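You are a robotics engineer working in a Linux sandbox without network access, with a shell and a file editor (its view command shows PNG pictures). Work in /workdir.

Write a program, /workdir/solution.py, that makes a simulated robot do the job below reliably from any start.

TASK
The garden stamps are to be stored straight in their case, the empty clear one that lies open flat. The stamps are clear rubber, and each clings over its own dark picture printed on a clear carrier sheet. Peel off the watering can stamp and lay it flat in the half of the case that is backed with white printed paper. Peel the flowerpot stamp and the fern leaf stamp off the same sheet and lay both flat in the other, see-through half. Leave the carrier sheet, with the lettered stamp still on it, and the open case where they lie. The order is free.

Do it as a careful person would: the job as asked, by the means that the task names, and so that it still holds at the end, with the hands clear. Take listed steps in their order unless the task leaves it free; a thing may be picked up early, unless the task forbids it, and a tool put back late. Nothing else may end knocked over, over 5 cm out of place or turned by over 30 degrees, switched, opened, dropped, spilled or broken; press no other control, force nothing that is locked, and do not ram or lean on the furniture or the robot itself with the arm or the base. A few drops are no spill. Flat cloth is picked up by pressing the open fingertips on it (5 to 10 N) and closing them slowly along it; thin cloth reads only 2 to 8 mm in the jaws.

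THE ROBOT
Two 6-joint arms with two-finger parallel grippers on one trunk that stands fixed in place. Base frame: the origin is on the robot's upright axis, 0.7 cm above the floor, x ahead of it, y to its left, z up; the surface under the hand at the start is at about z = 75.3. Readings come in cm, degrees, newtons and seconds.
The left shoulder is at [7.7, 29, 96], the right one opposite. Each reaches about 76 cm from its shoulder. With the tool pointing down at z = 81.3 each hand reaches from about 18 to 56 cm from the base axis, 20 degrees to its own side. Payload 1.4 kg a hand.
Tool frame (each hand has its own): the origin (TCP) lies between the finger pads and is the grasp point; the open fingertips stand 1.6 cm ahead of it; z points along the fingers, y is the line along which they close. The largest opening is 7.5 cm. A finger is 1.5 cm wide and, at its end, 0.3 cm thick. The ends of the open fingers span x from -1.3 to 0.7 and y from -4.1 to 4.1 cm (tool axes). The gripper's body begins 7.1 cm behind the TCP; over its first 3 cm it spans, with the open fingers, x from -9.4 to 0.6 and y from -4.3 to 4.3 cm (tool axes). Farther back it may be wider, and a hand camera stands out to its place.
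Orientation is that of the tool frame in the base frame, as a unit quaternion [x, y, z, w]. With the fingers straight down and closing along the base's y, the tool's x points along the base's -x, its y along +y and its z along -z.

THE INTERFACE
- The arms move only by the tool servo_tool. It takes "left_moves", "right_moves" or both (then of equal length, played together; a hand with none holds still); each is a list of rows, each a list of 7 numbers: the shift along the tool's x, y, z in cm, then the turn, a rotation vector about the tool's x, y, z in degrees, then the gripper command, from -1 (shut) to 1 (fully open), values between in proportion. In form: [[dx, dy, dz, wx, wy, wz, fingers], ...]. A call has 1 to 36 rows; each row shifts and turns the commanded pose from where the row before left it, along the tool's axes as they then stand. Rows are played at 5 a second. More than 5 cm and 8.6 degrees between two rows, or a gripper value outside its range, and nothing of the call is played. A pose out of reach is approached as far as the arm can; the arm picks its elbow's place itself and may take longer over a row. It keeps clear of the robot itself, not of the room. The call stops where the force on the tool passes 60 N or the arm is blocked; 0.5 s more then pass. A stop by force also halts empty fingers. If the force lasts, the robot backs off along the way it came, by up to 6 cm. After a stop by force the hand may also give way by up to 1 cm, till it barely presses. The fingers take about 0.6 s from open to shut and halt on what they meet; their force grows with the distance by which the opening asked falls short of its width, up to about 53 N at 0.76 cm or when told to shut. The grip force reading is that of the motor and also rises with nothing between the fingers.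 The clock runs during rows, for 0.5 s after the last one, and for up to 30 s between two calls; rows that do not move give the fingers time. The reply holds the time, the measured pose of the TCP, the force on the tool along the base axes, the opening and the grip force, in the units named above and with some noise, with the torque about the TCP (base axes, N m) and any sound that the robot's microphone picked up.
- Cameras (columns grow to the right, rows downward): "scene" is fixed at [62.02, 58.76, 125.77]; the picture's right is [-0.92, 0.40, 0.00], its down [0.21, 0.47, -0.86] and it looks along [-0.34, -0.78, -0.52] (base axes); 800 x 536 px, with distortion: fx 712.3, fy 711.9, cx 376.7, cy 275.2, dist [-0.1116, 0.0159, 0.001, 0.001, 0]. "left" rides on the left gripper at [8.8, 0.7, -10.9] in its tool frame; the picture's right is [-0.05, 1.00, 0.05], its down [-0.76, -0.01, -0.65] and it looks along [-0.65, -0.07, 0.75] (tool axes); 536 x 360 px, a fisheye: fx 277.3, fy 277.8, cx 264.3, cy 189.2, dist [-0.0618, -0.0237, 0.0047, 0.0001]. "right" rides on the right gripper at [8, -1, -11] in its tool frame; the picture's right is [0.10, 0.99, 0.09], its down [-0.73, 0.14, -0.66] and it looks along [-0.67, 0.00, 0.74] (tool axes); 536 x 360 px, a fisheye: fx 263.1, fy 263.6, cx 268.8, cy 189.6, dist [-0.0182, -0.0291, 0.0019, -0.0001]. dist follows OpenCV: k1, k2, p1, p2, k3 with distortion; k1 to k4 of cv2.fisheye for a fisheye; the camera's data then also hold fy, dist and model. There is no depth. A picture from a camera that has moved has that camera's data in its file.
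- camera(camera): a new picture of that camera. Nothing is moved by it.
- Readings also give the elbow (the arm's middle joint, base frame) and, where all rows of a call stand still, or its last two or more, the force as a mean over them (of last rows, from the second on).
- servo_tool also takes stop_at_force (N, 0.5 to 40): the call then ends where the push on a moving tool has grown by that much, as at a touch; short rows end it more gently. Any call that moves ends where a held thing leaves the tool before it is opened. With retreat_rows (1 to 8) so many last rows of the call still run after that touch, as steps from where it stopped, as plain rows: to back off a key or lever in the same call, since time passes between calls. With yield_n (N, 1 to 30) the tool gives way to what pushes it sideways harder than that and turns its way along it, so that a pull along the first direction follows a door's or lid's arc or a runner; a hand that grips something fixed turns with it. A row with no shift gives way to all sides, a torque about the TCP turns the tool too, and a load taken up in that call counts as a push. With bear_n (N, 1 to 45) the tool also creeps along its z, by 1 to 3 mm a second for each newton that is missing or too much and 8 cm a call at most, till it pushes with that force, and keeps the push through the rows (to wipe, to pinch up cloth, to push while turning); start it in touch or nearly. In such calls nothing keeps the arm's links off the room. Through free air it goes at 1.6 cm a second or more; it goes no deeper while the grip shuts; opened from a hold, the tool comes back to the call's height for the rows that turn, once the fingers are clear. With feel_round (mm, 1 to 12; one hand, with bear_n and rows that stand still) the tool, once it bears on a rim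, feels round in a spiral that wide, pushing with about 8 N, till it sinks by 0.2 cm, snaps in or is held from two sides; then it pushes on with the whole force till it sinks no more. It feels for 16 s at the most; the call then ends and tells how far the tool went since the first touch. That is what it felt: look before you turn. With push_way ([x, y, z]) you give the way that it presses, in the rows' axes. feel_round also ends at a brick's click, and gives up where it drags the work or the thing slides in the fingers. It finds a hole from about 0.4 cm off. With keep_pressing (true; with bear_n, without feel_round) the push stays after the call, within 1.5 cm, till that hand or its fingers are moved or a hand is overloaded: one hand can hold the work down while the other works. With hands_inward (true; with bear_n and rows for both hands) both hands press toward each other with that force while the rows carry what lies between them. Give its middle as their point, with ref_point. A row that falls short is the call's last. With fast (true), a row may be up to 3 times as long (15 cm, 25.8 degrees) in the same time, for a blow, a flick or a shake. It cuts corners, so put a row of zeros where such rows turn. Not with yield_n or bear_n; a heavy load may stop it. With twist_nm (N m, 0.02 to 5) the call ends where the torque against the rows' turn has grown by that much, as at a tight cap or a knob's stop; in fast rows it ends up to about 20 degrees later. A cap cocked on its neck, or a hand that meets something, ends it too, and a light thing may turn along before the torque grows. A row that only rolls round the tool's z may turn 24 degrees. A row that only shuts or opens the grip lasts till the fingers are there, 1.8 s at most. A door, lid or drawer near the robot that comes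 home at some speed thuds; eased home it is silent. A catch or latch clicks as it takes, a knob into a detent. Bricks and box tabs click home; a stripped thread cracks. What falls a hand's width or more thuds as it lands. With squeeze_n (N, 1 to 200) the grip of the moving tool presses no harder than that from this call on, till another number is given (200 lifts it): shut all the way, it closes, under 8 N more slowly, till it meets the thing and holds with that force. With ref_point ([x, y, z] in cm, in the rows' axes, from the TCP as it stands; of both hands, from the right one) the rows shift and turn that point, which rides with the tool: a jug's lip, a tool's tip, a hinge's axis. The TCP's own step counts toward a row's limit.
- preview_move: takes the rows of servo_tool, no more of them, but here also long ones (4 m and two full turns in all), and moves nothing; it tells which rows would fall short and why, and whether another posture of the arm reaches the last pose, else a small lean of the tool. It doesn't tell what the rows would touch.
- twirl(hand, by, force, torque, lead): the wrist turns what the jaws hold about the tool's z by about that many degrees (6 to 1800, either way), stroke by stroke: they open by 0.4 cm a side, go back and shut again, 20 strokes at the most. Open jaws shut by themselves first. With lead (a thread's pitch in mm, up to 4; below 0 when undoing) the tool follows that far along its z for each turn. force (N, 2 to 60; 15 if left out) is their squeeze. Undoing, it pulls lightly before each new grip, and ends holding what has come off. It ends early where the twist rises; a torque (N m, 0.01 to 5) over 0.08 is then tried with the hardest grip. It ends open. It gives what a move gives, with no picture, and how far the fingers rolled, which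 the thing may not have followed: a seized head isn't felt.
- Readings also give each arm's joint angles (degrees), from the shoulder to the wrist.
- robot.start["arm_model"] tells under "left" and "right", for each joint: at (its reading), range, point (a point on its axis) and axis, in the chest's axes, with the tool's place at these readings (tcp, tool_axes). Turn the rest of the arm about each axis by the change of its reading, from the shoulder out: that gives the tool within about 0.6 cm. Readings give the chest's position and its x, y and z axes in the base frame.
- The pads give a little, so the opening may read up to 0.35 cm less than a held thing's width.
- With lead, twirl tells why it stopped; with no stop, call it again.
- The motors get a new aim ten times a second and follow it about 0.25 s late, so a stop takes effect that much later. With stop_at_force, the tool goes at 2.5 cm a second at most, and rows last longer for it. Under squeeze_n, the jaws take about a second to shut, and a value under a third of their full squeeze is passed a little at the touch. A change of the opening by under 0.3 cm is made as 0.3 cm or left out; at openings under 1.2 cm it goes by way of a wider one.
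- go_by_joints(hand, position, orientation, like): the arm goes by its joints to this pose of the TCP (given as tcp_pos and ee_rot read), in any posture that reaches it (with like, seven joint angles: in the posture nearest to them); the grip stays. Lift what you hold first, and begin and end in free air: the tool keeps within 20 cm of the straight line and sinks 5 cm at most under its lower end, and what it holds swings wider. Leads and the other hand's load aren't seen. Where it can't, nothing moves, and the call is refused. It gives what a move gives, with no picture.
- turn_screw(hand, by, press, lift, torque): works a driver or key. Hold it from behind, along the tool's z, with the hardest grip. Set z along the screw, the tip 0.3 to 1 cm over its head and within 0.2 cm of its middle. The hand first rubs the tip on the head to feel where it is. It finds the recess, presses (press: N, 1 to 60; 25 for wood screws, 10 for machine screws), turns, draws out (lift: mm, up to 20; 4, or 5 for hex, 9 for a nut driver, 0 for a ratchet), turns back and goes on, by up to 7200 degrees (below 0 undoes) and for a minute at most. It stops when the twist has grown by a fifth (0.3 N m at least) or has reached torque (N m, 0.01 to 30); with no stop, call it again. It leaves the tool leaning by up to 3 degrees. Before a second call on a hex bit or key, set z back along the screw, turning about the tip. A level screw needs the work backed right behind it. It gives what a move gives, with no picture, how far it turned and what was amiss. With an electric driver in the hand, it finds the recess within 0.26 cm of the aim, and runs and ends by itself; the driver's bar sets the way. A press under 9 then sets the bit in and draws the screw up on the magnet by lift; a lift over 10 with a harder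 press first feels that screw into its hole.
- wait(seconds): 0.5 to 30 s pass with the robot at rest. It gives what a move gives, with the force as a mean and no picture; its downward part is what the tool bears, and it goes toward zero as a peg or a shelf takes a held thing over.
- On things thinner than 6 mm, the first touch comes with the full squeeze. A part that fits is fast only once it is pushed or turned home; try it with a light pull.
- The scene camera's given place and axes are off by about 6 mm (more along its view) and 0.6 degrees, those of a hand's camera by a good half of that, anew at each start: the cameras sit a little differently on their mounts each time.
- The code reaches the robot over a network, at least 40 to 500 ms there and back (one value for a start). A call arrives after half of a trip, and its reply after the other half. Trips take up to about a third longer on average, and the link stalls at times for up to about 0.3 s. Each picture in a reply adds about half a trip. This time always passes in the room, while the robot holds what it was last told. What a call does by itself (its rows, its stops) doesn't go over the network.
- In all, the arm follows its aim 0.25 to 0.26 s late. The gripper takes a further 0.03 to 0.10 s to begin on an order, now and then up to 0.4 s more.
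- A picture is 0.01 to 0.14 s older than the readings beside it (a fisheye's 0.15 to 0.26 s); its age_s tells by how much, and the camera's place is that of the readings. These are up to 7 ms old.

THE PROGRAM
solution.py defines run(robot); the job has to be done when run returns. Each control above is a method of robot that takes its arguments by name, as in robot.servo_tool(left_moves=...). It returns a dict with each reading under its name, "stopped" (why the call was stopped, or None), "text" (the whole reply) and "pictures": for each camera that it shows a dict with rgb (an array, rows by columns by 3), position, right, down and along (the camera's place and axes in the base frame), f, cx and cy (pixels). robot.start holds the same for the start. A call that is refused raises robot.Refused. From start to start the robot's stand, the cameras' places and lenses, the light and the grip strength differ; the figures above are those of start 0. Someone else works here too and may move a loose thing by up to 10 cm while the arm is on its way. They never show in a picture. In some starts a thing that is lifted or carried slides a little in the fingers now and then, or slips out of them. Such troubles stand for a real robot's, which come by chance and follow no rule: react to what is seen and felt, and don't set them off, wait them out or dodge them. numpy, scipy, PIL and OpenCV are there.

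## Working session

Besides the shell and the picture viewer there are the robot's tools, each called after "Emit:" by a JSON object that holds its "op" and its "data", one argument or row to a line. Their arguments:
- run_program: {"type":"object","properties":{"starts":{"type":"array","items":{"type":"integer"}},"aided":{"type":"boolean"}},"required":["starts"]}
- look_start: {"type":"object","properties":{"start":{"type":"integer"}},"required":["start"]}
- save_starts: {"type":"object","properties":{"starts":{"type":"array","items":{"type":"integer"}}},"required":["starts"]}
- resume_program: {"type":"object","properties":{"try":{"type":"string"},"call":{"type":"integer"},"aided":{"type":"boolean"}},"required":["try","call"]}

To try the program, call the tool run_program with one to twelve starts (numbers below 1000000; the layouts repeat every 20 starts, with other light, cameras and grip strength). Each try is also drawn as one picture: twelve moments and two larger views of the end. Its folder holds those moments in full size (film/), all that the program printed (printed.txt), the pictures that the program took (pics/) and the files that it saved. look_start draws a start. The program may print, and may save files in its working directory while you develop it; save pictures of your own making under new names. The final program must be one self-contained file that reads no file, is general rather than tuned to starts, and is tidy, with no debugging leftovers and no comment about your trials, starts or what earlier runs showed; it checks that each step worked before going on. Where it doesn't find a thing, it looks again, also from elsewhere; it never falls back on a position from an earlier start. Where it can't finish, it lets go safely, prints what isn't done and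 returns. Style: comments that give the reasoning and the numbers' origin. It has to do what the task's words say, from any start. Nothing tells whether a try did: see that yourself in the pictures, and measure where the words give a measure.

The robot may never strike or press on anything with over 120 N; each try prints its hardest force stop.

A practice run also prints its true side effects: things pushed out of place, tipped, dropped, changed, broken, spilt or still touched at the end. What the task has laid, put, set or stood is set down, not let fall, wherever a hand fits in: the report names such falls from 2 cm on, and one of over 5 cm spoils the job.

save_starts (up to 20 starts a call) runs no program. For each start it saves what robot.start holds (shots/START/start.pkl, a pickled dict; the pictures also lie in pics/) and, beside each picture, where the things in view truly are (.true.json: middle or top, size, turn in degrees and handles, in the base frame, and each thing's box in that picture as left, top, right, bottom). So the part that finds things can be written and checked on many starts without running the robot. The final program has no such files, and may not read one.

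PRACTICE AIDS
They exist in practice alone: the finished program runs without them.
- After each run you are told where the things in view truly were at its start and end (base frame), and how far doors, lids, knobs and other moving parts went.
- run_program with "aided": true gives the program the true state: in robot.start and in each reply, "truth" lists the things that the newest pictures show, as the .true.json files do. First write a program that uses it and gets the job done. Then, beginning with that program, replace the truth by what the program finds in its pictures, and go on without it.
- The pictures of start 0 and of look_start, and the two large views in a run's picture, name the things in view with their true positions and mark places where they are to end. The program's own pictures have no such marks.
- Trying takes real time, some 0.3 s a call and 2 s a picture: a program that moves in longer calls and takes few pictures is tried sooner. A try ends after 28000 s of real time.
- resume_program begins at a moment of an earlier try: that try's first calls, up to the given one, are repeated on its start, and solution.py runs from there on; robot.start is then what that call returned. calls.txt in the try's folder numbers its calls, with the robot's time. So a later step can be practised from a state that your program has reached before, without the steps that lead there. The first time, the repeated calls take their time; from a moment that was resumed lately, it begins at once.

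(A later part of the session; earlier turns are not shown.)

```bash
cd /workdir && wc src/*.py && cat src/d_hand.py src/e_job.py
```

```text
   68   183  1647 src/a_geometry.py
  117   721  4660 src/b_things.py
  254  1795 13887 src/c_vision.py
  237  1481 12013 src/d_hand.py
  431  2612 21320 src/e_job.py
 1107  6792 53527 total
# ------------------------------------------------------------------------------ the hands

# The nib is the fingertips' corner on the camera's side (tool frame). It is their lowest point
# when they lean away from the robot, so all poses of a hand are poses of its nib.
NIB = np.array([0.6, 0.0, 1.6])
WIDE_OPEN = 7.5


def stance(position, yaw, lean):
    """The nib's pose with the fingers closing across the heading `yaw` and leaning along it."""
    return pose(position, turn([0, 0, yaw]) @ turn([0, 180 - lean, 0]))


def gripper_blocks(width, margin=0.25):
    """Convex blocks, in the nib's frame, that cover the fingers and the gripper's body."""
    sections = [(margin, 1.2, 0.25), (-2.4, 2.6, 0.6), (-6.5, 6.5, 2.4), (-8.7, 10, 2.4)]  # z, breadth, thickness
    for side in (1, -1):
        for pair in zip(sections, sections[1:]):
            yield [(x, side * (width / 2 + y), z) for z, breadth, thickness in pair
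                   for x in (margin, -breadth - margin) for y in (-margin, thickness + margin)]
    yield [(x, y, z) for x in (0.3, -10.5) for y in (-5, 5) for z in (-8, -12)]


def fit_fingers(view, mount, width):
    """Shifts the camera's mount till drawn fingertips cover the seen ones. Returns misfit and mount."""
    def silhouette(shift, side, pixels):
        sections = ((0, (0, -1.08), (0.035, 0.3)), (-2.4, (0.06, -3.3), (0.035, 0.69)))
        wedge = [(x, side * (width / 2 + y), z) for z, xs, ys in sections for x in xs for y in ys]
        corners = view.pixels(wedge, pose(shift) @ mount)
        hull = corners[cv2.convexHull(np.float32(corners), returnPoints=False)[:, 0]]
        sides = np.roll(hull, -1, axis=0) - hull
        normals = sides[:, ::-1] * [1, -1] / norm(sides, axis=1)[:, None]
        outside = (pixels @ normals.T - (hull * normals).sum(axis=1)).max(axis=-1)
        return cv2.GaussianBlur(np.clip(0.5 - outside, 0, 1), (0, 0), 0.9)

    def misfit(shift):
        errors = []
        for side, pixels in patches:
            grey, inside = view.grey[pixels[..., 1], pixels[..., 0]].ravel(), silhouette(shift, side, pixels).ravel()
            ramp = (pixels - pixels.mean(axis=(0, 1))).reshape(-1, 2)  # the background may shade off
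            terms = np.c_[inside, 1 - inside, (1 - inside)[:, None] * ramp]
            levels = np.linalg.lstsq(terms, grey, rcond=None)[0]
            errors.append((terms @ levels - grey) / max(levels[1] - levels[0], 1))
        return np.concatenate(errors)

    tips = np.array([[0, width / 2, 0], [0, -width / 2, 0]])
    seen, patches = view.pixels(tips, mount), []
    for side, tip in zip((1, -1), seen):  # each dark tip is sought within 25 pixels, some 1.3 cm
        u, v = np.int32(tip.round())
        pixels = np.dstack(np.meshgrid(np.arange(u - 16, u + 17), np.arange(v - 8, v + 22)))
        scores = cv2.matchTemplate(view.grey[v - 33:v + 47, u - 41:u + 42],
                                   -np.float32(silhouette(np.zeros(3), side, pixels)), cv2.TM_CCOEFF_NORMED)
        offset = np.array(cv2.minMaxLoc(scores)[3]) - 25
        tip += offset
        patches.append((side, pixels + offset))
    rough = least_squares(lambda shift: (view.pixels(tips, pose(shift) @ mount) - seen).ravel(), np.zeros(3)).x
    fit = least_squares(misfit, rough, loss='soft_l1', f_scale=0.1, max_nfev=20)
    return float(fit.fun.std()), pose(fit.x) @ mount


class Arm:
    """One arm's kinematics and springiness."""
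    JOINTS = [0, 1, 3, 4, 5, 6]  # the third of the seven readings is a fixed joint
    STIFFNESS = np.array([8000, 8000, 8000, 1000, 1000, 1000])  # N cm per radian: torque over lag

    def __init__(self, start, side):
        model = start['arm_model'][side]
        chest = pose(start['chest position'], np.array(start['chest axes']).T)
        self.zero = np.array(model['at'])[self.JOINTS]
        self.points = apply(chest, model['point'])[self.JOINTS]
        self.axes = np.array(model['axis'])[self.JOINTS] @ chest[:3, :3].T
        self.nib = chest @ pose(model['tcp'], np.array(model['tool_axes']).T) @ pose(NIB)
        self.low, self.high = (np.array(model['range'])[self.JOINTS] + [3, -3]).T
        self.low[2] = 22  # the elbow is straight at 14 degrees

    def forward(self, angles):
        """The nib's pose and its Jacobian."""
        frame, points, axes = np.eye(4), [], []
        for point, axis, rotation in zip(self.points, self.axes, turn(self.axes * (angles - self.zero)[:, None])):
            points.append(apply(frame, point))
            axes.append(frame[:3, :3] @ axis)
            frame = frame @ pose(point - rotation @ point, rotation)
        nib = frame @ self.nib
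        return nib, np.vstack([np.cross(axes, nib[:3, 3] - points).T, np.transpose(axes)])

    def solve(self, target, angles=(30, 50, 70, 40, 90, 0)):
        """The allowed angles that come nearest to `target`."""
        angles, weight = np.float64(angles), np.array([1, 1, 1, 20, 20, 20])  # 20 cm: the hand's length
        for _ in range(30):
            nib, jacobian = self.forward(angles)
            error = np.r_[target[:3, 3] - nib[:3, 3], np.radians(turn_vector(target[:3, :3] @ nib[:3, :3].T))]
            room = np.radians(np.clip([self.low - angles, self.high - angles], -20, 20))
            step = np.degrees(lsq_linear(jacobian * weight[:, None], error * weight, tuple(room), 'bvls').x)
            angles = angles + step
            if abs(step).max() < 0.05:
                break
        return angles

    def reaches(self, target):
        """Whether `target` leaves every joint some room for corrections."""
        angles = self.solve(target)
        return min((angles - self.low).min(), (self.high - angles).min()) > 4

    def straining(self, held, force, moment=(0, 0, 0)):
        """The aim that makes the nib, held at `held`, exert just this force and moment.

        Simply aiming lower would also push sideways, and drag the light mat along.
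        """
        angles = self.solve(held)
        torques = self.forward(angles)[1].T @ np.r_[force, moment]
        return self.forward(angles + np.degrees(torques / self.STIFFNESS))[0]


class Hand:
    """One gripper. `aim` is its commanded pose, `read` the motors' reading, `nib` where it truly is."""

    def __init__(self, robot, side, hands):
        self.robot, self.side, self.hands = robot, side, hands
        self.arm = Arm(robot.start, side)
        self.note(robot.start)
        self.aim, self.opening = self.read, WIDE_OPEN
        self.load = None  # the flat width of the stamp between the jaws
        self.mount = self.given_mount = inv(self.read) @ View(robot.start['pictures'][side]).pose
        self.twist = np.eye(3)  # the reading's error of tilt, in the tool's axes

    def note(self, reply):
        rotation = Rotation.from_quat(reply[f'{self.side}_ee_rot']).as_matrix()
        self.read = pose(reply[f'{self.side}_tcp_pos'], rotation) @ pose(NIB)
        self.width = reply[f'{self.side}_gripper_width']
        # A stop, or a pose that the robot can't take, changes what it holds as commanded.
        if 'commanded pose is now' in reply['text'] or f'{self.side} hand out of reach' in reply['text']:
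            self.aim = self.read

    @property
    def nib(self):
        return self.read @ pose(rotation=self.twist)

    @property
    def camera(self):
        return self.nib @ self.mount

    @property
    def resisted(self):
        """Whether something keeps the jaws apart. Flat rubber does; arched rubber is too soft."""
        return self.width > self.opening + 0.4

    def as_read(self, target):
        return target @ pose(rotation=self.twist.T)

    def send(self, aim, pace=2.5, swing=6, rest=0, **options):
        """Moves the aim straight to `aim`, by `pace` cm and `swing` degrees a row, within the arm's reach."""
        way, spin = aim[:3, 3] - self.aim[:3, 3], turn_vector(self.aim[:3, :3].T @ aim[:3, :3])
        count = int(np.clip(np.ceil(max(norm(way) / pace, norm(spin) / swing)), 1, 36 - rest))
        fingers = float(np.clip(2 * self.opening / WIDE_OPEN - 1, -1, 1))
        rows, last, angles = [], self.aim, self.arm.solve(self.aim)
        for share in np.arange(1, count + 1) / count:
            angles = self.arm.solve(pose(self.aim[:3, 3] + share * way, self.aim[:3, :3] @ turn(share * spin)), angles)
            here = self.arm.forward(angles)[0]
            step = pose(NIB) @ inv(last) @ here @ pose(-NIB)
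            rows.append([*step[:3, 3].tolist(), *turn_vector(step[:3, :3]).tolist(), fingers])
            last = here
        reply = self.robot.servo_tool(**{f'{self.side}_moves': rows + rest * [[0] * 6 + [fingers]]}, **options)
        self.aim = last
        for hand in self.hands:
            hand.note(reply)
        return reply

    def bring(self, aim, **how):
        """As `send`, but all the way: the robot takes a stamp that gives in the jaws for a lost one, and stops."""
        for _ in range(5):
            stopped = self.send(aim, **how)['stopped']
            if not stopped:
                return
            if 'held thing' not in stopped:
                break
        raise HeldUp(f'the {self.side} arm is held up ({stopped})')

    def go(self, target, **how):
        self.bring(self.as_read(target), **how)

    def nudge(self, way, spin=(0, 0, 0), **how):
        self.bring(pose(self.aim[:3, 3] + way, turn(spin) @ self.aim[:3, :3]), **how)

    def set_fingers(self, opening, rest=1, **options):
        self.opening = opening
        self.bring(self.aim, rest=rest, **options)

    def look(self):
        view = View(self.robot.camera(camera=self.side)['pictures'][self.side])
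        self.read = view.pose @ inv(self.given_mount)
        for block in gripper_blocks(self.width):
            view.hide(block, self.mount)
        return view

    def least_lean(self, position, yaw, least=14):
        """The least lean at which the hand can work at `position`, or None.

        Leaning lengthens the reach; past 48 degrees the hand's camera would meet the desk.
        """
        for lean in range(least, 49, 2):
            if all(self.arm.reaches(self.as_read(raised(stance(position, yaw, lean), z))) for z in (-1.5, 3.5)):
                return lean
        return None

    def touch_down(self, where):
        """Sinks onto the surface, steering out the joints' lag. Returns the miss.

        `where` gives the nib's target, anew at each step. The force reading is mostly friction,
        so the touch is known by the nib no longer following its aim.
        """
        target, stalled, trail = where(), 0, []
        for _ in range(30):
            miss, height = (self.nib - target)[:3, 3], self.read[2, 3]
            spin = turn_vector(target[:3, :3] @ self.nib[:3, :3].T)
            gain = 0.6 if miss[2] > 0.35 else 0  # steering in touch would drag the work
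            drop = 0.6 if miss[2] > 1.5 else 0.4
            self.nudge([*(-gain * miss[:2]), -drop], 0.7 * gain * spin, pace=0.12, swing=0.5)
            stalled = stalled + drop if height - self.read[2, 3] < 0.3 * drop else 0
            target = where()
            trail.append((self.nib - target)[:3, 3])
            # Joint friction alone can hold the nib back for 1 cm of aim, or 2 cm after it has risen,
            # so the higher it stands above the expected surface, the longer it has to stall.
            if stalled > np.interp(trail[-1][2], (0.15, 0.2, 0.6, 1.5), (0.3, 1.1, 1.1, 3)):
                break
        # The fingertips stay where they first touched, though the reading creeps on as the arm flexes.
        return next(miss for miss in trail if miss[2] < trail[-1][2] + 0.15)

    def lift_off(self):
        """Takes the strain off the arm, then rises just clear, so that the fingers drag nothing along."""
        height = self.read[2, 3]
        self.bring(self.read, pace=0.4, swing=1.5)
        for _ in range(6):
            self.nudge([0, 0, 0.4])
            if self.read[2, 3] > height + 0.45:  # the first 0.3 cm are only the arm unbending
                break


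# ------------------------------------------------------------------------------ the job

HOVER = 4.5  # the nib's height for aiming, from which even a far leaning hand sees the sheet well
CARRY = 3    # a stamp droops by up to 2 cm and has to clear the 0.7 cm rim; a lost one falls little
PRESS = 6    # N on the sheet while the jaws close, or they ride up over the 3 mm of rubber
ATTEMPTS = 6
# The fern's two points can be pinched over only 0.4 cm, so the jaws feel for them in smaller steps.
SHIFTS = (0, -0.3, 0.3, 0)
SHEET_MATCH = 0.6  # least scores that count as found: midway between those of the
CASE_MATCH = 0.5   # things themselves and those of the best look-alikes on the desk
STAMP_MATCH = 0.5
MARGIN = 0.1       # by this much more, a score is trusted without a second look


class Find(NamedTuple):
    score: float
    place: np.ndarray  # a stamp's pose in the frame of the sheet, or else of the case
    on_sheet: bool


class Grip(NamedTuple):
    cost: float      # of much lean, of a turned wrist and of too little room for a finger
    nib: np.ndarray  # where the nib lands, in the stamp's frame
    opening: float
    width: float     # of the stamp between the jaws


def home_of(stamp):
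    return Find(1, pose([*stamp.home, 0]), True)


def at_home(stamp, find):
    """Whether the stamp is on its print, as nearly as the search tells; it may take the fern's stem for its tip."""
    return find.on_sheet and norm(find.place[:2, 3] - stamp.home) < 0.4 and abs(find.place[0, 1]) < 0.12


def clings(find):
    """Rubber clings anew wherever it comes to lie on the sheet."""
    return find.on_sheet and sheet_outline(*find.place[:2, 3]) < 0


def in_its_tray(stamp, find):
    points = grid(4, 4, CELL)
    x, y, _ = apply(find.place, points[stamp.outline(points[..., 0], points[..., 1]) < RUBBER_MARGIN]).T
    return not find.on_sheet and box(x, y - stamp.spot[1], *TRAY_HALF).max() < -0.3


def peeling_strokes(arm, stamp, foot, first_side):
    """Aims that work a pinched stamp loose, ever harder. `foot` is where the nib stands.

    A straight pull would lift sheet and mat along with the stamp. So the fingertips keep holding
    the sheet down and prise an edge of the stamp up against it; only at the very end do they pull.
    """
    heading = turn([0, 0, yaw_of(foot)])
    if stamp.slim:  # rolling onto one fingertip raises the other end; it yields at 60 to 120 N cm
        for side in (first_side, -first_side):
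            for moment in range(30, 136, 15):
                yield arm.straining(foot, (0, 0, -PRESS), heading @ [side * moment, 0, 0])
    else:  # rocking on the nib bends the pinched edge up; it yields at 7 to 10 degrees
        for tip in (7, 0, 8, 0, 10, 0, 12, 0):
            yield arm.straining(pose(foot[:3, 3], turn(heading @ [0, -tip, 0]) @ foot[:3, :3]), (0, 0, -PRESS))
< truncated lines 305-376 >
...    if match < SHEET_MATCH:
            return None
        self.fix_sheet(hand, camera)
        return view, camera

    def sight_case(self, hand):
        """Fixes the case's pose anew. Returns the view and its camera in the case's frame, or None."""
        view = hand.look()
        # The case tells little about the camera's height and tilt; the sheet does, if it is in view.
        match, camera = locate_sheet(view, inv(self.sheet) @ hand.camera, 5, (-6, 0, 6))
        if match > SHEET_MATCH + 2 * MARGIN:
            self.fix_sheet(hand, camera)
        score, found = search_case(view, inv(self.case) @ hand.camera, 12, range(-36, 37, 3))
        if score < CASE_MATCH:
            return None
        self.case = self.case @ found
        return view, inv(self.case) @ hand.camera

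    def survey_sheet(self, hand, stamp):
        """Looks from high over the sheet, where the fingertips show against the plain mat beyond it."""
        for _ in range(4):
            behind_tips = apply(self.sheet, [0, stamp.home[1] / 2, 0]) + [10, 0, 0]
            for lean in range(20, 42, 2):
                target = stance(behind_tips, 0, lean)
                to_camera = target[:3, :3] @ hand.given_mount[:3, 3]
                target = pose(9 * to_camera / to_camera[2]) @ target
                if hand.arm.reaches(hand.as_read(target)):
                    break
            hand.opening = WIDE_OPEN
            hand.go(target, rest=2)
            if hand not in self.calibrated:
                self.calibrate(hand)
            before = self.sheet
            if not self.sight_sheet(hand, 12, range(-36, 37, 6)):
                self.look_over_desk()
            elif norm((self.sheet - before)[:3, 3]) < 4:
                return
        raise Trouble('the hand\'s camera does not find the carrier sheet')

    def calibrate(self, hand):
        """The fingertips lie up to 1 cm from where the camera's data put them, so they are measured."""
        fits = []
        for way in ([0, 2, 1.5], [0, -4, 0], [0, 2, -1.5]):
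            fits.append(fit_fingers(hand.look(), hand.given_mount, hand.width))
            if len(fits) == 1 and fits[0][0] < 0.1:  # more than this means clutter behind the tips
                break
            hand.nudge(way, rest=2)
        hand.mount = min(fits, key=lambda fit: fit[0])[1]
        self.calibrated.append(hand)

    def frame_of(self, find):
        return (self.sheet if find.on_sheet else self.case) @ find.place

    def others(self, stamp, frame=np.eye(4)):
        """Pose, in `frame`, and shape of all that stands out from the surface besides `stamp`."""
        things = [(self.sheet, lettering), (self.case, case_walls)]
        things += [(self.frame_of(find), other.outline) for other, find in self.finds.items() if other is not stamp]
        return [(inv(frame) @ place, shape) for place, shape in things]

    def seek_at(self, hand, stamp, centre):
        """Looks down at `centre` (case's frame) for the stamp."""
        for _ in range(2):
            place = apply(self.case, [*centre, 6])
            hand.opening = WIDE_OPEN
            hand.go(stance(place, 0, hand.least_lean(place, 0, least=4) or 40), rest=2)
            on_sheet = box(*centre, *CASE_HALF) > 0
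            sight = self.sight_sheet(hand) if on_sheet else self.sight_case(hand)
            if sight:
                sheet = inv(self.case) @ self.sheet
                score, found = search_stamp(stamp, sight[0], inv(self.case) @ hand.camera, centre, sheet,
                                            self.others(stamp, self.case))
                on_sheet = on_sheet and box(*found[:2, 3], *CASE_HALF) > -1
                return Find(score, inv(sheet) @ found if on_sheet else found, on_sheet)
            self.look_over_desk()
        return self.finds[stamp]._replace(score=0)

    def seek(self, hand, stamp, laid):
        """Looks for the stamp where it should be, then along the way between its print and its tray.

        If it shows nowhere, the answer is the place where it was last seen, with a score of 0.
        """
        home, last = ((inv(self.case) @ self.frame_of(find))[:2, 3] for find in (home_of(stamp), self.finds[stamp]))
        spot = np.array(stamp.spot)
        centres = [spot, spot + (-1.5, 2)] if laid else [last - (1, 0)]
        best = self.finds[stamp]._replace(score=0)
        for centre in centres + [home + share * (spot - home) for share in (0.1, 0.3, 0.55, 0.8, 1.1)]:
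            find = self.seek_at(hand, stamp, centre)
            if find.score > max(best.score, STAMP_MATCH):
                best = find
            if best.score > STAMP_MATCH + MARGIN:
                break
        return best

    # -- handling

    def plan_grips(self, hand, stamp, shift=0, slack=1):
        """The ways in which this hand can pinch the stamp where it lies.

        Each fingertip lands up to `slack` from the stamp, but no nearer to another thing than to it.
        """
        frame, gaps = self.frame_of(self.finds[stamp]), np.arange(0.15, slack + 0.01, 0.05)
        for quarter in range(4):
            yaw, width = (yaw_of(frame) + 90 * quarter + 180) % 360 - 180, stamp.widths[quarter % 2]
            jaws = level(frame[:3, 3], yaw) @ pose([stamp.grip + shift, 0, 0])
            lean = hand.least_lean(jaws[:3, 3], yaw) if abs(yaw) < 120 else None
            if lean is None:
                continue
            rooms = [np.minimum(gaps, clearance(apply(jaws, np.outer(width / 2 + gaps + 0.3, (0, side, 0))),
                                                self.others(stamp))) for side in (1, -1)]
            left, right = gaps[np.argmax(rooms, axis=1)]
            cramped = max(0.3 - np.max(rooms, axis=1).min(), 0)
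            # The leaning fingertip meets the rubber with a V whose middle lies ahead of the nib.
            ahead = 0.08 / np.tan(np.radians(2 * lean)) if stamp.slim else 0
            target = stance(apply(jaws, [-ahead, (left - right) / 2, 0]), yaw, lean)
            yield Grip(lean + abs(yaw) / 4 + 100 * cramped, inv(frame) @ target, width + left + right, width)

    def choose_hand(self, stamp):
        """Readies the hand with the best grip; between equals, the one that is there already."""
        costs = {hand: min((grip.cost for grip in self.plan_grips(hand, stamp)), default=np.inf) for hand in self.hands}
        hand, other = sorted(self.hands, key=lambda hand: costs[hand] + norm((hand.read - self.sheet)[:3, 3]) / 50)
        if hand is not self.working:
            self.park(other)
            self.survey_sheet(hand, stamp)
            self.working = hand
        return hand

    def hover(self, hand, stamp, shift, slack):
        """Brings the open fingers over the stamp. Returns the grip that they are set for."""
        find = self.finds[stamp]
        for _ in range(5):
            grip = min(self.plan_grips(hand, stamp, shift, slack), key=lambda grip: grip.cost, default=None)
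            if grip is None:
                raise Trouble('it lies out of reach')
            target, hand.opening = self.frame_of(find) @ grip.nib, grip.opening
            hand.go(raised(target, HOVER), rest=2, squeeze_n=200)
            if not (self.sight_sheet(hand) if find.on_sheet else self.sight_case(hand)):
                self.look_over_desk()
                self.survey_sheet(hand, stamp)
            elif norm((self.frame_of(find) @ grip.nib - target)[:3, 3]) < 1:
                return grip
        raise Trouble('the hand\'s camera loses it close by')

    def stand_on(self, hand, find, grip, tolerance):
        """Sets the open fingertips down for `grip`, anew if they miss it, and presses them on.

        Returns the sights of the sheet on the way down. They are needed because the readings'
        error changes by up to 0.13 cm for each cm of height.
        """
        def target():
            if find.on_sheet:
                view = hand.look()
                match, camera = fit_sheet(view, inv(self.sheet) @ hand.camera)
                if match > SHEET_MATCH:
                    sights.append((view, camera))
                if match > SHEET_MATCH + MARGIN:  # the last views of a far leaning hand are too flat
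                    self.fix_sheet(hand, camera)
            return self.frame_of(find) @ grip.nib

        sights = []
        for tries_left in range(4, -1, -1):
            miss = hand.touch_down(target)
            along, across, _ = abs(turn([0, 0, -yaw_of(hand.nib)]) @ miss)
            if (along < tolerance and across < 0.3) or not tries_left:
                break
            hand.lift_off()
            hand.nudge([*-miss[:2], 3], pace=0.3)
        hand.bring(hand.arm.straining(hand.read, (0, 0, -PRESS)), pace=0.3)
        return sights

    def pinch(self, hand, narrowest, squeeze):
        """Closes in the smallest steps that the gripper makes, as jaws that hit the rubber fast jump over it."""
        for opening in np.arange(narrowest, hand.opening - 0.3, 0.32)[::-1]:
            if hand.width > hand.opening + 0.65:  # by now the squeeze is full
                break
            hand.set_fingers(opening, squeeze_n=squeeze)

    def take_hold(self, hand, stamp, attempt):
        """Stands the fingers on either side of the stamp. Returns the sights of the sheet on the way."""
        find = self.finds[stamp]
        for count, shift in enumerate(SHIFTS, 1):
            # After a failed pinch the stamp's place is less certain, so the jaws open wider.
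            grip = self.hover(hand, stamp, shift, 1.0 if attempt else 0.6)
            sights = self.stand_on(hand, find, grip, 0.15 if stamp.slim else 0.25)
            hand.load = grip.width
            if not (stamp.slim and clings(find)) or count == len(SHIFTS):
                break
            self.pinch(hand, grip.width - 0.7, 12)
            if hand.width > grip.width - 0.15:  # any less, and the jaws have met its shoulders
                break
            self.let_go(hand)
        return sights

    def work_loose(self, hand, stamp, attempt):
        """Pinches the stamp and works at it. Returns whether it gave way between the jaws."""
        foot = hand.read
        # Once free, a stamp arches between the jaws, and they hold it by its spring alone. A light
        # squeeze keeps it from snapping out just then; where that has failed, a harder one slips less.
        narrowest, squeeze = (0.63 * hand.load, 12) if stamp.slim else (hand.load - 0.8, 30)
        squeeze += 15 * (attempt % 3)
        self.pinch(hand, narrowest, squeeze)
        for aim in peeling_strokes(hand.arm, stamp, foot, (-1) ** attempt):
            if not hand.resisted or hand.read[2, 3] > foot[2, 3] + 1.7:
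                break
            hand.send(aim, pace=0.4, swing=1.5, squeeze_n=squeeze)
        if stamp.slim and not hand.resisted:  # back on both tips, so that neither rides over the loose fern
            hand.bring(hand.arm.straining(foot, (0, 0, -PRESS)), pace=0.4, swing=1.5)
            self.pinch(hand, narrowest, squeeze)
        return not hand.resisted

    def let_go(self, hand):
        """Opens just clear of the surface: fingers that opened while pressing would shove it."""
        hand.lift_off()
        hand.set_fingers(min(hand.load + 1.4, WIDE_OPEN), rest=2, squeeze_n=200)
        hand.load = None
        hand.nudge([0, 0, HOVER], pace=0.8)

    def put_back(self, hand):
        """Sets down whatever the jaws may hold, right where they are."""
        below = pose([*hand.nib[:2, 3], self.sheet[2, 3]], hand.nib[:3, :3])
        hand.touch_down(lambda: below)
        self.let_go(hand)

    def lift(self, hand, stamp, attempt):
        """Peels the stamp off what it lies on. Returns False if it is known to have stayed behind."""
        find, sights = self.finds[stamp], self.take_hold(hand, stamp, attempt)
        foot = hand.nib
        if self.work_loose(hand, stamp, attempt) or not clings(find):
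            hand.lift_off()
            hand.go(raised(foot, CARRY), pace=0.6, rest=2)
            now = self.sight_sheet(hand) if sights and at_home(stamp, find) else None
            if not now or print_is_bare(stamp, min(sights, key=lambda sight: norm((sight[1] - now[1])[:3, 3])), now):
                return True
        self.put_back(hand)
        return False

    def lay_down(self, hand, stamp):
        """Carries the stamp low to its tray, sets it on the floor there and pats it flat."""
        lean = min(np.degrees(np.arccos(-hand.nib[2, 2])), 26)  # or the camera would meet the case's rim

        def target():
            return stance(apply(self.case, [*stamp.spot, 0]), (yaw_of(self.case) + 45) % 90 - 45, lean)

        for _ in range(3):
            hand.go(pose([2, 0, CARRY]) @ target(), pace=1.5, rest=2)
            if not self.sight_case(hand):
                self.look_over_desk()
            elif norm(target()[:2, 3] - hand.read[:2, 3]) < 5:
                break
        # Coming down backward trails a drooping stamp out flat instead of standing it on end.
        hand.go(raised(target(), 2), pace=0.5)
        hand.touch_down(target)
        foot = hand.nib
        self.let_go(hand)
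        # The pinched part tends to stay arched till it is touched from above.
        hand.set_fingers(0.6, rest=3)
        hand.touch_down(lambda: pose([0.3, 0, 0.3]) @ foot)
        hand.lift_off()
        hand.nudge([0, 0, HOVER], pace=0.8)

    def store(self, stamp):
        """Brings one stamp into its tray, following it up wherever it gets to."""
        if self.sheet is None or self.case is None:
            self.look_over_desk()
        for attempt in range(ATTEMPTS):
            hand, lifted = self.choose_hand(stamp), False
            try:
                lifted = self.lift(hand, stamp, attempt)
                if lifted:
                    self.lay_down(hand, stamp)
            except HeldUp:
                self.withdraw()
            find = self.seek(hand, stamp, lifted)
            if not find.score and not self.finds[stamp].score:
                raise Trouble('it is nowhere to be seen')
            self.finds[stamp] = find._replace(place=home_of(stamp).place) if at_home(stamp, find) else find
            if in_its_tray(stamp, find):
                return
        raise Trouble('it does not stay in the fingers')

    def withdraw(self):
        """Leaves both hands empty and clear of the work, as far as they can move."""
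        for hand in self.hands:
            try:
                if hand.load:
                    self.put_back(hand)
                self.park(hand)
            except (Trouble, self.robot.Refused) as trouble:
                print(f'Not done: clearing the {hand.side} hand away, because {trouble}.')


def run(robot):
    job = Job(robot)
    for stamp in STAMPS:
        try:
            job.store(stamp)
        except (Trouble, robot.Refused) as trouble:
            print(f'Not done: the {stamp.name} stamp, because {trouble}.')
            job.withdraw()
    job.withdraw()
```

```bash
cd /workdir && sed -n 58,145p src/e_job.py && cat dev/x7.py && cat dev/hook.py
```

```text
                yield arm.straining(foot, (0, 0, -PRESS), heading @ [side * moment, 0, 0])
    else:  # rocking on the nib bends the pinched edge up; it yields at 7 to 10 degrees
        for tip in (7, 0, 8, 0, 10, 0, 12, 0):
            yield arm.straining(pose(foot[:3, 3], turn(heading @ [0, -tip, 0]) @ foot[:3, :3]), (0, 0, -PRESS))
    for height in np.arange(0, 4, 0.5):
        yield arm.straining(raised(foot, height), (0, 0, 2))


class Job:
    """`sheet` and `case` are their poses as last seen; `finds` holds where each stamp was last seen."""

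    def __init__(self, robot):
        self.robot, self.hands = robot, []
        self.hands += [Hand(robot, side, self.hands) for side in ('left', 'right')]
        self.sheet = self.case = None
        self.finds = {stamp: home_of(stamp) for stamp in STAMPS}
        self.calibrated, self.working = [], None

    # -- finding things

    def park(self, hand):
        """Up, then aside: out of the other hand's way and out of the scene camera's view of the work."""
        rest = stance([30, 28 if hand.side == 'left' else -28, 92], 0, 15)
        if hand.read[2, 3] < rest[2, 3] - 6:
            hand.nudge([-2, 0, 5])
        if norm(hand.read[:3, 3] - rest[:3, 3]) > 3:
            hand.bring(rest, rest=1)

    def read_desk(self, view, camera):
        """Searches a whole picture for the sheet and the case. Returns whether it showed each."""
        desk = pose([45, 0, 76])  # the middle of what the arms reach, at about the desk's height
        for _, guess in search_sheet(view, inv(desk) @ camera, 30, range(0, 360, 8))[:3]:
            match, fitted = fit_sheet(view, inv(desk @ guess) @ camera, tilt_known=not view.fisheye)
            if match > SHEET_MATCH:
                sheet = camera @ inv(fitted)
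                self.sheet = level(sheet[:3, 3], yaw_of(sheet))
                desk[2, 3] = sheet[2, 3]
                break
        rough = desk @ search_case(view, inv(desk) @ camera, 30, range(0, 360, 6))[1]
        score, correction = search_case(view, inv(rough) @ camera, 2, range(-3, 4))
        if score > CASE_MATCH:
            self.case = rough @ correction
        return np.array([match > SHEET_MATCH, score > CASE_MATCH])

    def look_over_desk(self):
        """Finds the sheet and the case with the scene camera, or failing that with the hands' cameras."""
        for hand in self.hands:
            self.park(hand)
        view = View(self.robot.camera(camera='scene')['pictures']['scene'])
        seen = self.read_desk(view, view.pose)
        for hand in sorted(self.hands, key=lambda hand: bool(hand.load)):
            if seen.all():
                return
            for x in (32, 40, 48):
                hand.bring(stance([x, 5 if hand.side == 'left' else -5, 90], 0, 14), rest=2)
                seen |= self.read_desk(hand.look(), hand.camera)
            self.park(hand)
        if not seen.all():
            raise Trouble('the carrier sheet or the open case is nowhere to be seen')

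    def fix_sheet(self, hand, camera):
        """Fixes the sheet's pose against this hand's readings, from its camera's pose in the sheet's frame.

        The sheet lies level, so a tilt that it seems to have is the reading's error.
        """
        nib = camera @ inv(hand.mount)
        heading = turn([0, 0, yaw_of(hand.read) - yaw_of(nib)])
        self.sheet = pose(hand.read[:3, 3] - heading @ nib[:3, 3], heading)
        self.case[2, 3] = self.sheet[2, 3]  # the trays' floors are level with the sheet
        hand.twist = hand.read[:3, :3].T @ heading @ nib[:3, :3]

    def sight_sheet(self, hand, reach=5, yaws=(-6, 0, 6)):
        """Fixes the sheet's pose anew. Returns the view and its camera in the sheet's frame, or None."""
        view = hand.look()
        match, camera = locate_sheet(view, inv(self.sheet) @ hand.camera, reach, yaws)
        if match < SHEET_MATCH:
            return None
        self.fix_sheet(hand, camera)
        return view, camera

    def sight_case(self, hand):
        """Fixes the case's pose anew. Returns the view and its camera in the case's frame, or None."""
        view = hand.look()
        # The case tells little about the camera's height and tilt; the sheet does, if it is in view.
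        match, camera = locate_sheet(view, inv(self.sheet) @ hand.camera, 5, (-6, 0, 6))
        if match > SHEET_MATCH + 2 * MARGIN:
            self.fix_sheet(hand, camera)
        score, found = search_case(view, inv(self.case) @ hand.camera, 12, range(-36, 37, 3))
# repeated fern peels with variants; the fern is put back each time (it clings anew)
def zr(name='fern'):
    return np.array(TRUTH[NM[name]]['foot_top_z']) - FIRST[NM['sheet']]['centre'][2]
def rel(name='fern'):
    t, sh = TRUTH[NM[name]], TRUTH[NM['sheet']]
    c = turn([0, 0, -sh['yaw']]) @ (np.array(t['centre']) - sh['centre'])
    return level([c[0], c[1], 0], t['yaw'] - sh['yaw'])
def variant(S=12, P=6, side=1, first=None, repress=True, step=15, jump=False):
    def work(job, hand):
        foot = hand.read; heading = turn([0, 0, yaw_of(foot)]); narrowest = 0.63 * hand.load
        if first: hand.set_fingers(first, squeeze_n=S)
        k = 0
        for k, M in enumerate(range(30, 151, step)):
            if hand.width < 5.15: break
            hand.send(hand.arm.straining(foot, (0, 0, -P), heading @ [side * M, 0, 0]), pace=0.4, swing=1.5, squeeze_n=S)
        mark = f's{k}:{zr()[1]:.1f}'
        if repress: hand.bring(hand.arm.straining(foot, (0, 0, -PRESS)), pace=0.4, swing=1.5)
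        if jump: hand.set_fingers(narrowest, squeeze_n=S)
        else: job.pinch(hand, narrowest, S)
        return mark + f':{zr()[1]:.1f}'
    return work
VARIANTS = dict(A=variant(), B=variant(first=3.4, repress=False), C=variant(repress=False), D=variant(side=-1))
ROUNDS = 2
def _run(robot):
    global word
    job = Job(robot); st = STAMPS[2]; _begin(job, st); out = word
    word = lambda *a: say('##', *a)
    job.look_over_desk()
    names = list(VARIANTS) * ROUNDS; k = int(abs(FIRST[NM['sheet']]['centre'][1]) * 10) % len(names)
    for name in names[k:] + names[:k]:
        job.finds[st] = Find(1, rel(), True); h = job.choose_hand(st)
        job.take_hold(h, st, 0); foot = h.nib; w = h.width
        mark = VARIANTS[name](job, h) if w > 5.3 else job.pinch(h, 3.4, 12)
        h.lift_off(); h.go(raised(foot, CARRY), pace=0.6, rest=2); job.sight_sheet(h); ok = zr()[0] > .6
        out(f"{name}{'+' if ok else '-'}[{angles_of(foot[:3,:3])[1]:.0f} {mark}]" if w > 5.3 else f'({w}{"+" if ok else "-"})')
        if ok:
            for _ in range(1):
                d = inv(rel() @ pose([0, 0, 0])); hold = inv(job.sheet) @ h.nib; hold[2, 3] = 0
                t = job.sheet @ pose([*st.home, 0]) @ d @ hold
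            h.go(raised(t, 2)); h.touch_down(lambda: t); job.let_go(h)
            h.set_fingers(0.6, rest=3); h.touch_down(lambda: raised(t, .3)); h.lift_off(); h.nudge([0, 0, 4]); h.look()
        else:
            h.set_fingers(7, squeeze_n=200); h.load = None; out(*state('fern').split()[:2])

# ---- dev logging
import pickle, traceback
np.set_printoptions(precision=2, suppress=True, linewidth=220)
_f, _g, LOG, TRUTH, NCALL = open('say.txt', 'w'), open('brief.txt', 'w'), [], {}, [0]
NM = {'sheet': 'watering can stamp sheet', 'pot': 'flowerpot stamp', 'fern': 'fern stamp', 'can': 'watering can stamp', 'case': 'garden stamp case'}
def say(*a): print(*a, file=_f, flush=True)
def brief(*a): print(NCALL[0], *a, file=_g, flush=True); say('##', *a)
def fmt(v, p=1): return ','.join(f'{x:.{p}f}' for x in v)
def angles_of(R):
    a = Rotation.from_matrix(R @ np.diag([-1., 1, -1])).as_euler('ZXY', degrees=True); return np.array([a[0], -a[2], a[1]])
FIRST = {}
def state(name):
    if NM[name] not in TRUTH: return ''
    t, sh = TRUTH[NM[name]], TRUTH[NM['sheet']]; s0 = FIRST[NM['sheet']]; z0 = s0['centre'][2]
    c = turn([0, 0, -sh['yaw']]) @ (np.array(t['centre']) - sh['centre'])
    return f"{name}({fmt(c[:2])}) y{t['yaw']-sh['yaw']:.0f} t{t['tilt']} z{t['foot_top_z'][0]-z0:.1f}-{t['foot_top_z'][1]-z0:.1f} sh{fmt(np.array(sh['centre'])-s0['centre'])}"
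class Spy:
    subject = 'fern'
    def __init__(self, robot):
        self.robot, self.start, self.Refused = robot, robot.start, robot.Refused; Spy.job = None; self.take(robot.start); FIRST.update(TRUTH); NCALL[0] = 0
    def take(self, r):
        NCALL[0] += 1
        for t in r.get('truth') or []: TRUTH[t['name']] = t
        return r
    def camera(self, **k): return self.take(self.robot.camera(**k))
    def servo_tool(self, **k): return self.take(self.robot.servo_tool(**k))
    def wait(self, **k): return self.take(self.robot.wait(**k))
_send, _look = Hand.send, Hand.look
def send(self, *a, **k):
    r = _send(self, *a, **k); s = self.side
    who = [f.name for f in traceback.extract_stack()[:-1] if f.name not in ('go', 'nudge', 'set_fingers', 'g', 'bring')][-1]
    extra = [l[:110] for l in r['text'].split('\n') if not l.startswith(('t:', 'left_', 'right_', 'chest', 'stops so far')) and 'allow a turn' not in l]
    self.line = f"{fmt(self.nib[:3,3],2)} a{fmt(angles_of(self.nib[:3,:3]))} e{fmt(self.read[:3,3]-self.aim[:3,3])} F{fmt(r[s+'_force'],0)} w{self.width},{r[s+'_grip_force']:.0f} {state(Spy.subject)}"
    say(NCALL[0], s[0], who, self.line, *extra)
    if any('held thing' not in e for e in extra): brief('!!', *extra)
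    elif extra and who not in ('work_loose', 'lift', 'pinch'): word(f'LEFT@{NCALL[0]}:{who}')
    return r
def look(self):
    v = _look(self); who = [f.name for f in traceback.extract_stack()[:-1]][-3:]
    LOG.append(dict(n=NCALL[0], side=self.side, who=who, subject=Spy.subject, nib=self.nib, mount=self.mount, width=self.width, truth=dict(TRUTH), sheet=np.copy(Spy.job.sheet), case=np.copy(Spy.job.case)))
    return v
Hand.send, Hand.look = send, look
def dump(): pickle.dump(LOG, open('log.pkl', 'wb'))

SHORT = {'fern leaf': 'fern', 'flowerpot': 'pot', 'watering can': 'can'}
CALLS = []
def word(*a): print(*a, end=' ', file=_g, flush=True); say('##', *a)
def wrap(owner, name, after, before=None):
    G = globals(); f = getattr(owner, name) if owner else G[name]
    def g(*a, **k):
        if before: before(*a)
        n = NCALL[0]; r = f(*a, **k); after(r, NCALL[0] - n, *a); return r
    if owner: setattr(owner, name, g)
    else: G[name] = g
def _begin(job, stamp): Spy.job = job; Spy.subject = SHORT[stamp.name]; word(f'\n{NCALL[0]} {Spy.subject}:')
def _found(r, n, stamp, view, cam, centre, sheet, others):
    p = inv(sheet) @ r[1]; on = r[1][0, 3] > 9; q = p if on else r[1]
    word(f"{'S' if on else 'C'}@{NCALL[0]} {r[0]:.2f}({fmt(q[:2,3])},{yaw_of(q):.0f})" if r[0] > .48 else '.'); say('   truth', state(Spy.subject))
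    CALLS.append(dict(kind='C', name=stamp.name, views=[(view.n, cam)], args=(centre, [(f, s.__name__) for f, s in others]), result=r, truth=dict(TRUTH)))
def _fit(r, n, view, *a):
    say('FIT', round(r[0], 2))
    if view.fisheye: LOG[-1].update(cam=r[1], match=r[0])
    if r[0] < .7 and not {'target', 'sight_case'} & {f.name for f in traceback.extract_stack()}: word(f'fit{r[0]:.2f}')
def _case(r, n, view, cam, reach, yaws):
    say('CASE', round(r[0], 2), r[1][:2, 3])
    if r[0] < .58 and reach < 30: word(f'case{r[0]:.2f}')
wrap(Hand, 'look', lambda r, n, h: setattr(r, 'n', NCALL[0]))
wrap(Job, 'store', lambda r, n, *a: word('DONE', state(Spy.subject).split()[-1] if TRUTH else ''), _begin)
wrap(None, 'fit_fingers', lambda r, n, *a: word(f'cal{r[0]:.2f}'))
wrap(None, 'fit_sheet', _fit); wrap(None, 'search_case', _case)
wrap(None, 'search_stamp', _found)
wrap(Job, 'seek', lambda r, n, j, h, st, *a: in_its_tray(st, r) or word('TRUE', *state(Spy.subject).split()[:3]))
wrap(Job, 'stand_on', lambda r, n, j, h, *a: word(f'| {h.side[0]}{angles_of(h.nib[:3,:3])[1]:.0f} n{n} x{h.miss[0]:.2f}'))
wrap(Job, 'pinch', lambda r, n, j, h, *a: n and word(f'w{h.width}@{NCALL[0]}'))
wrap(Job, 'work_loose', lambda r, n, j, h, *a: r or word('HELD'))
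_strokes = peeling_strokes
def peeling_strokes(*a):
    k = 0
    try:
        for k, aim in enumerate(_strokes(*a)): yield aim
    finally: word(f's{k}')
wrap(Hand, 'touch_down', lambda r, n, h, *a: setattr(h, 'miss', r))
wrap(None, 'print_is_bare', lambda r, n, *a: word('bare' if r else 'COVERED', *state(Spy.subject).split()[3:4]))
_run = run
def run(robot):
    robot = Spy(robot)
    try: _run(robot)
    finally: dump(); pickle.dump(CALLS, open('found.pkl', 'wb'))
    if TRUTH:
        robot.camera(camera='scene'); word('\nEND', *[' '.join(state(n).split()[2:4]) for n in SHORT.values()], 'case', fmt(np.array(TRUTH[NM['case']]['centre']) - FIRST[NM['case']]['centre']))
    word('\n')
```

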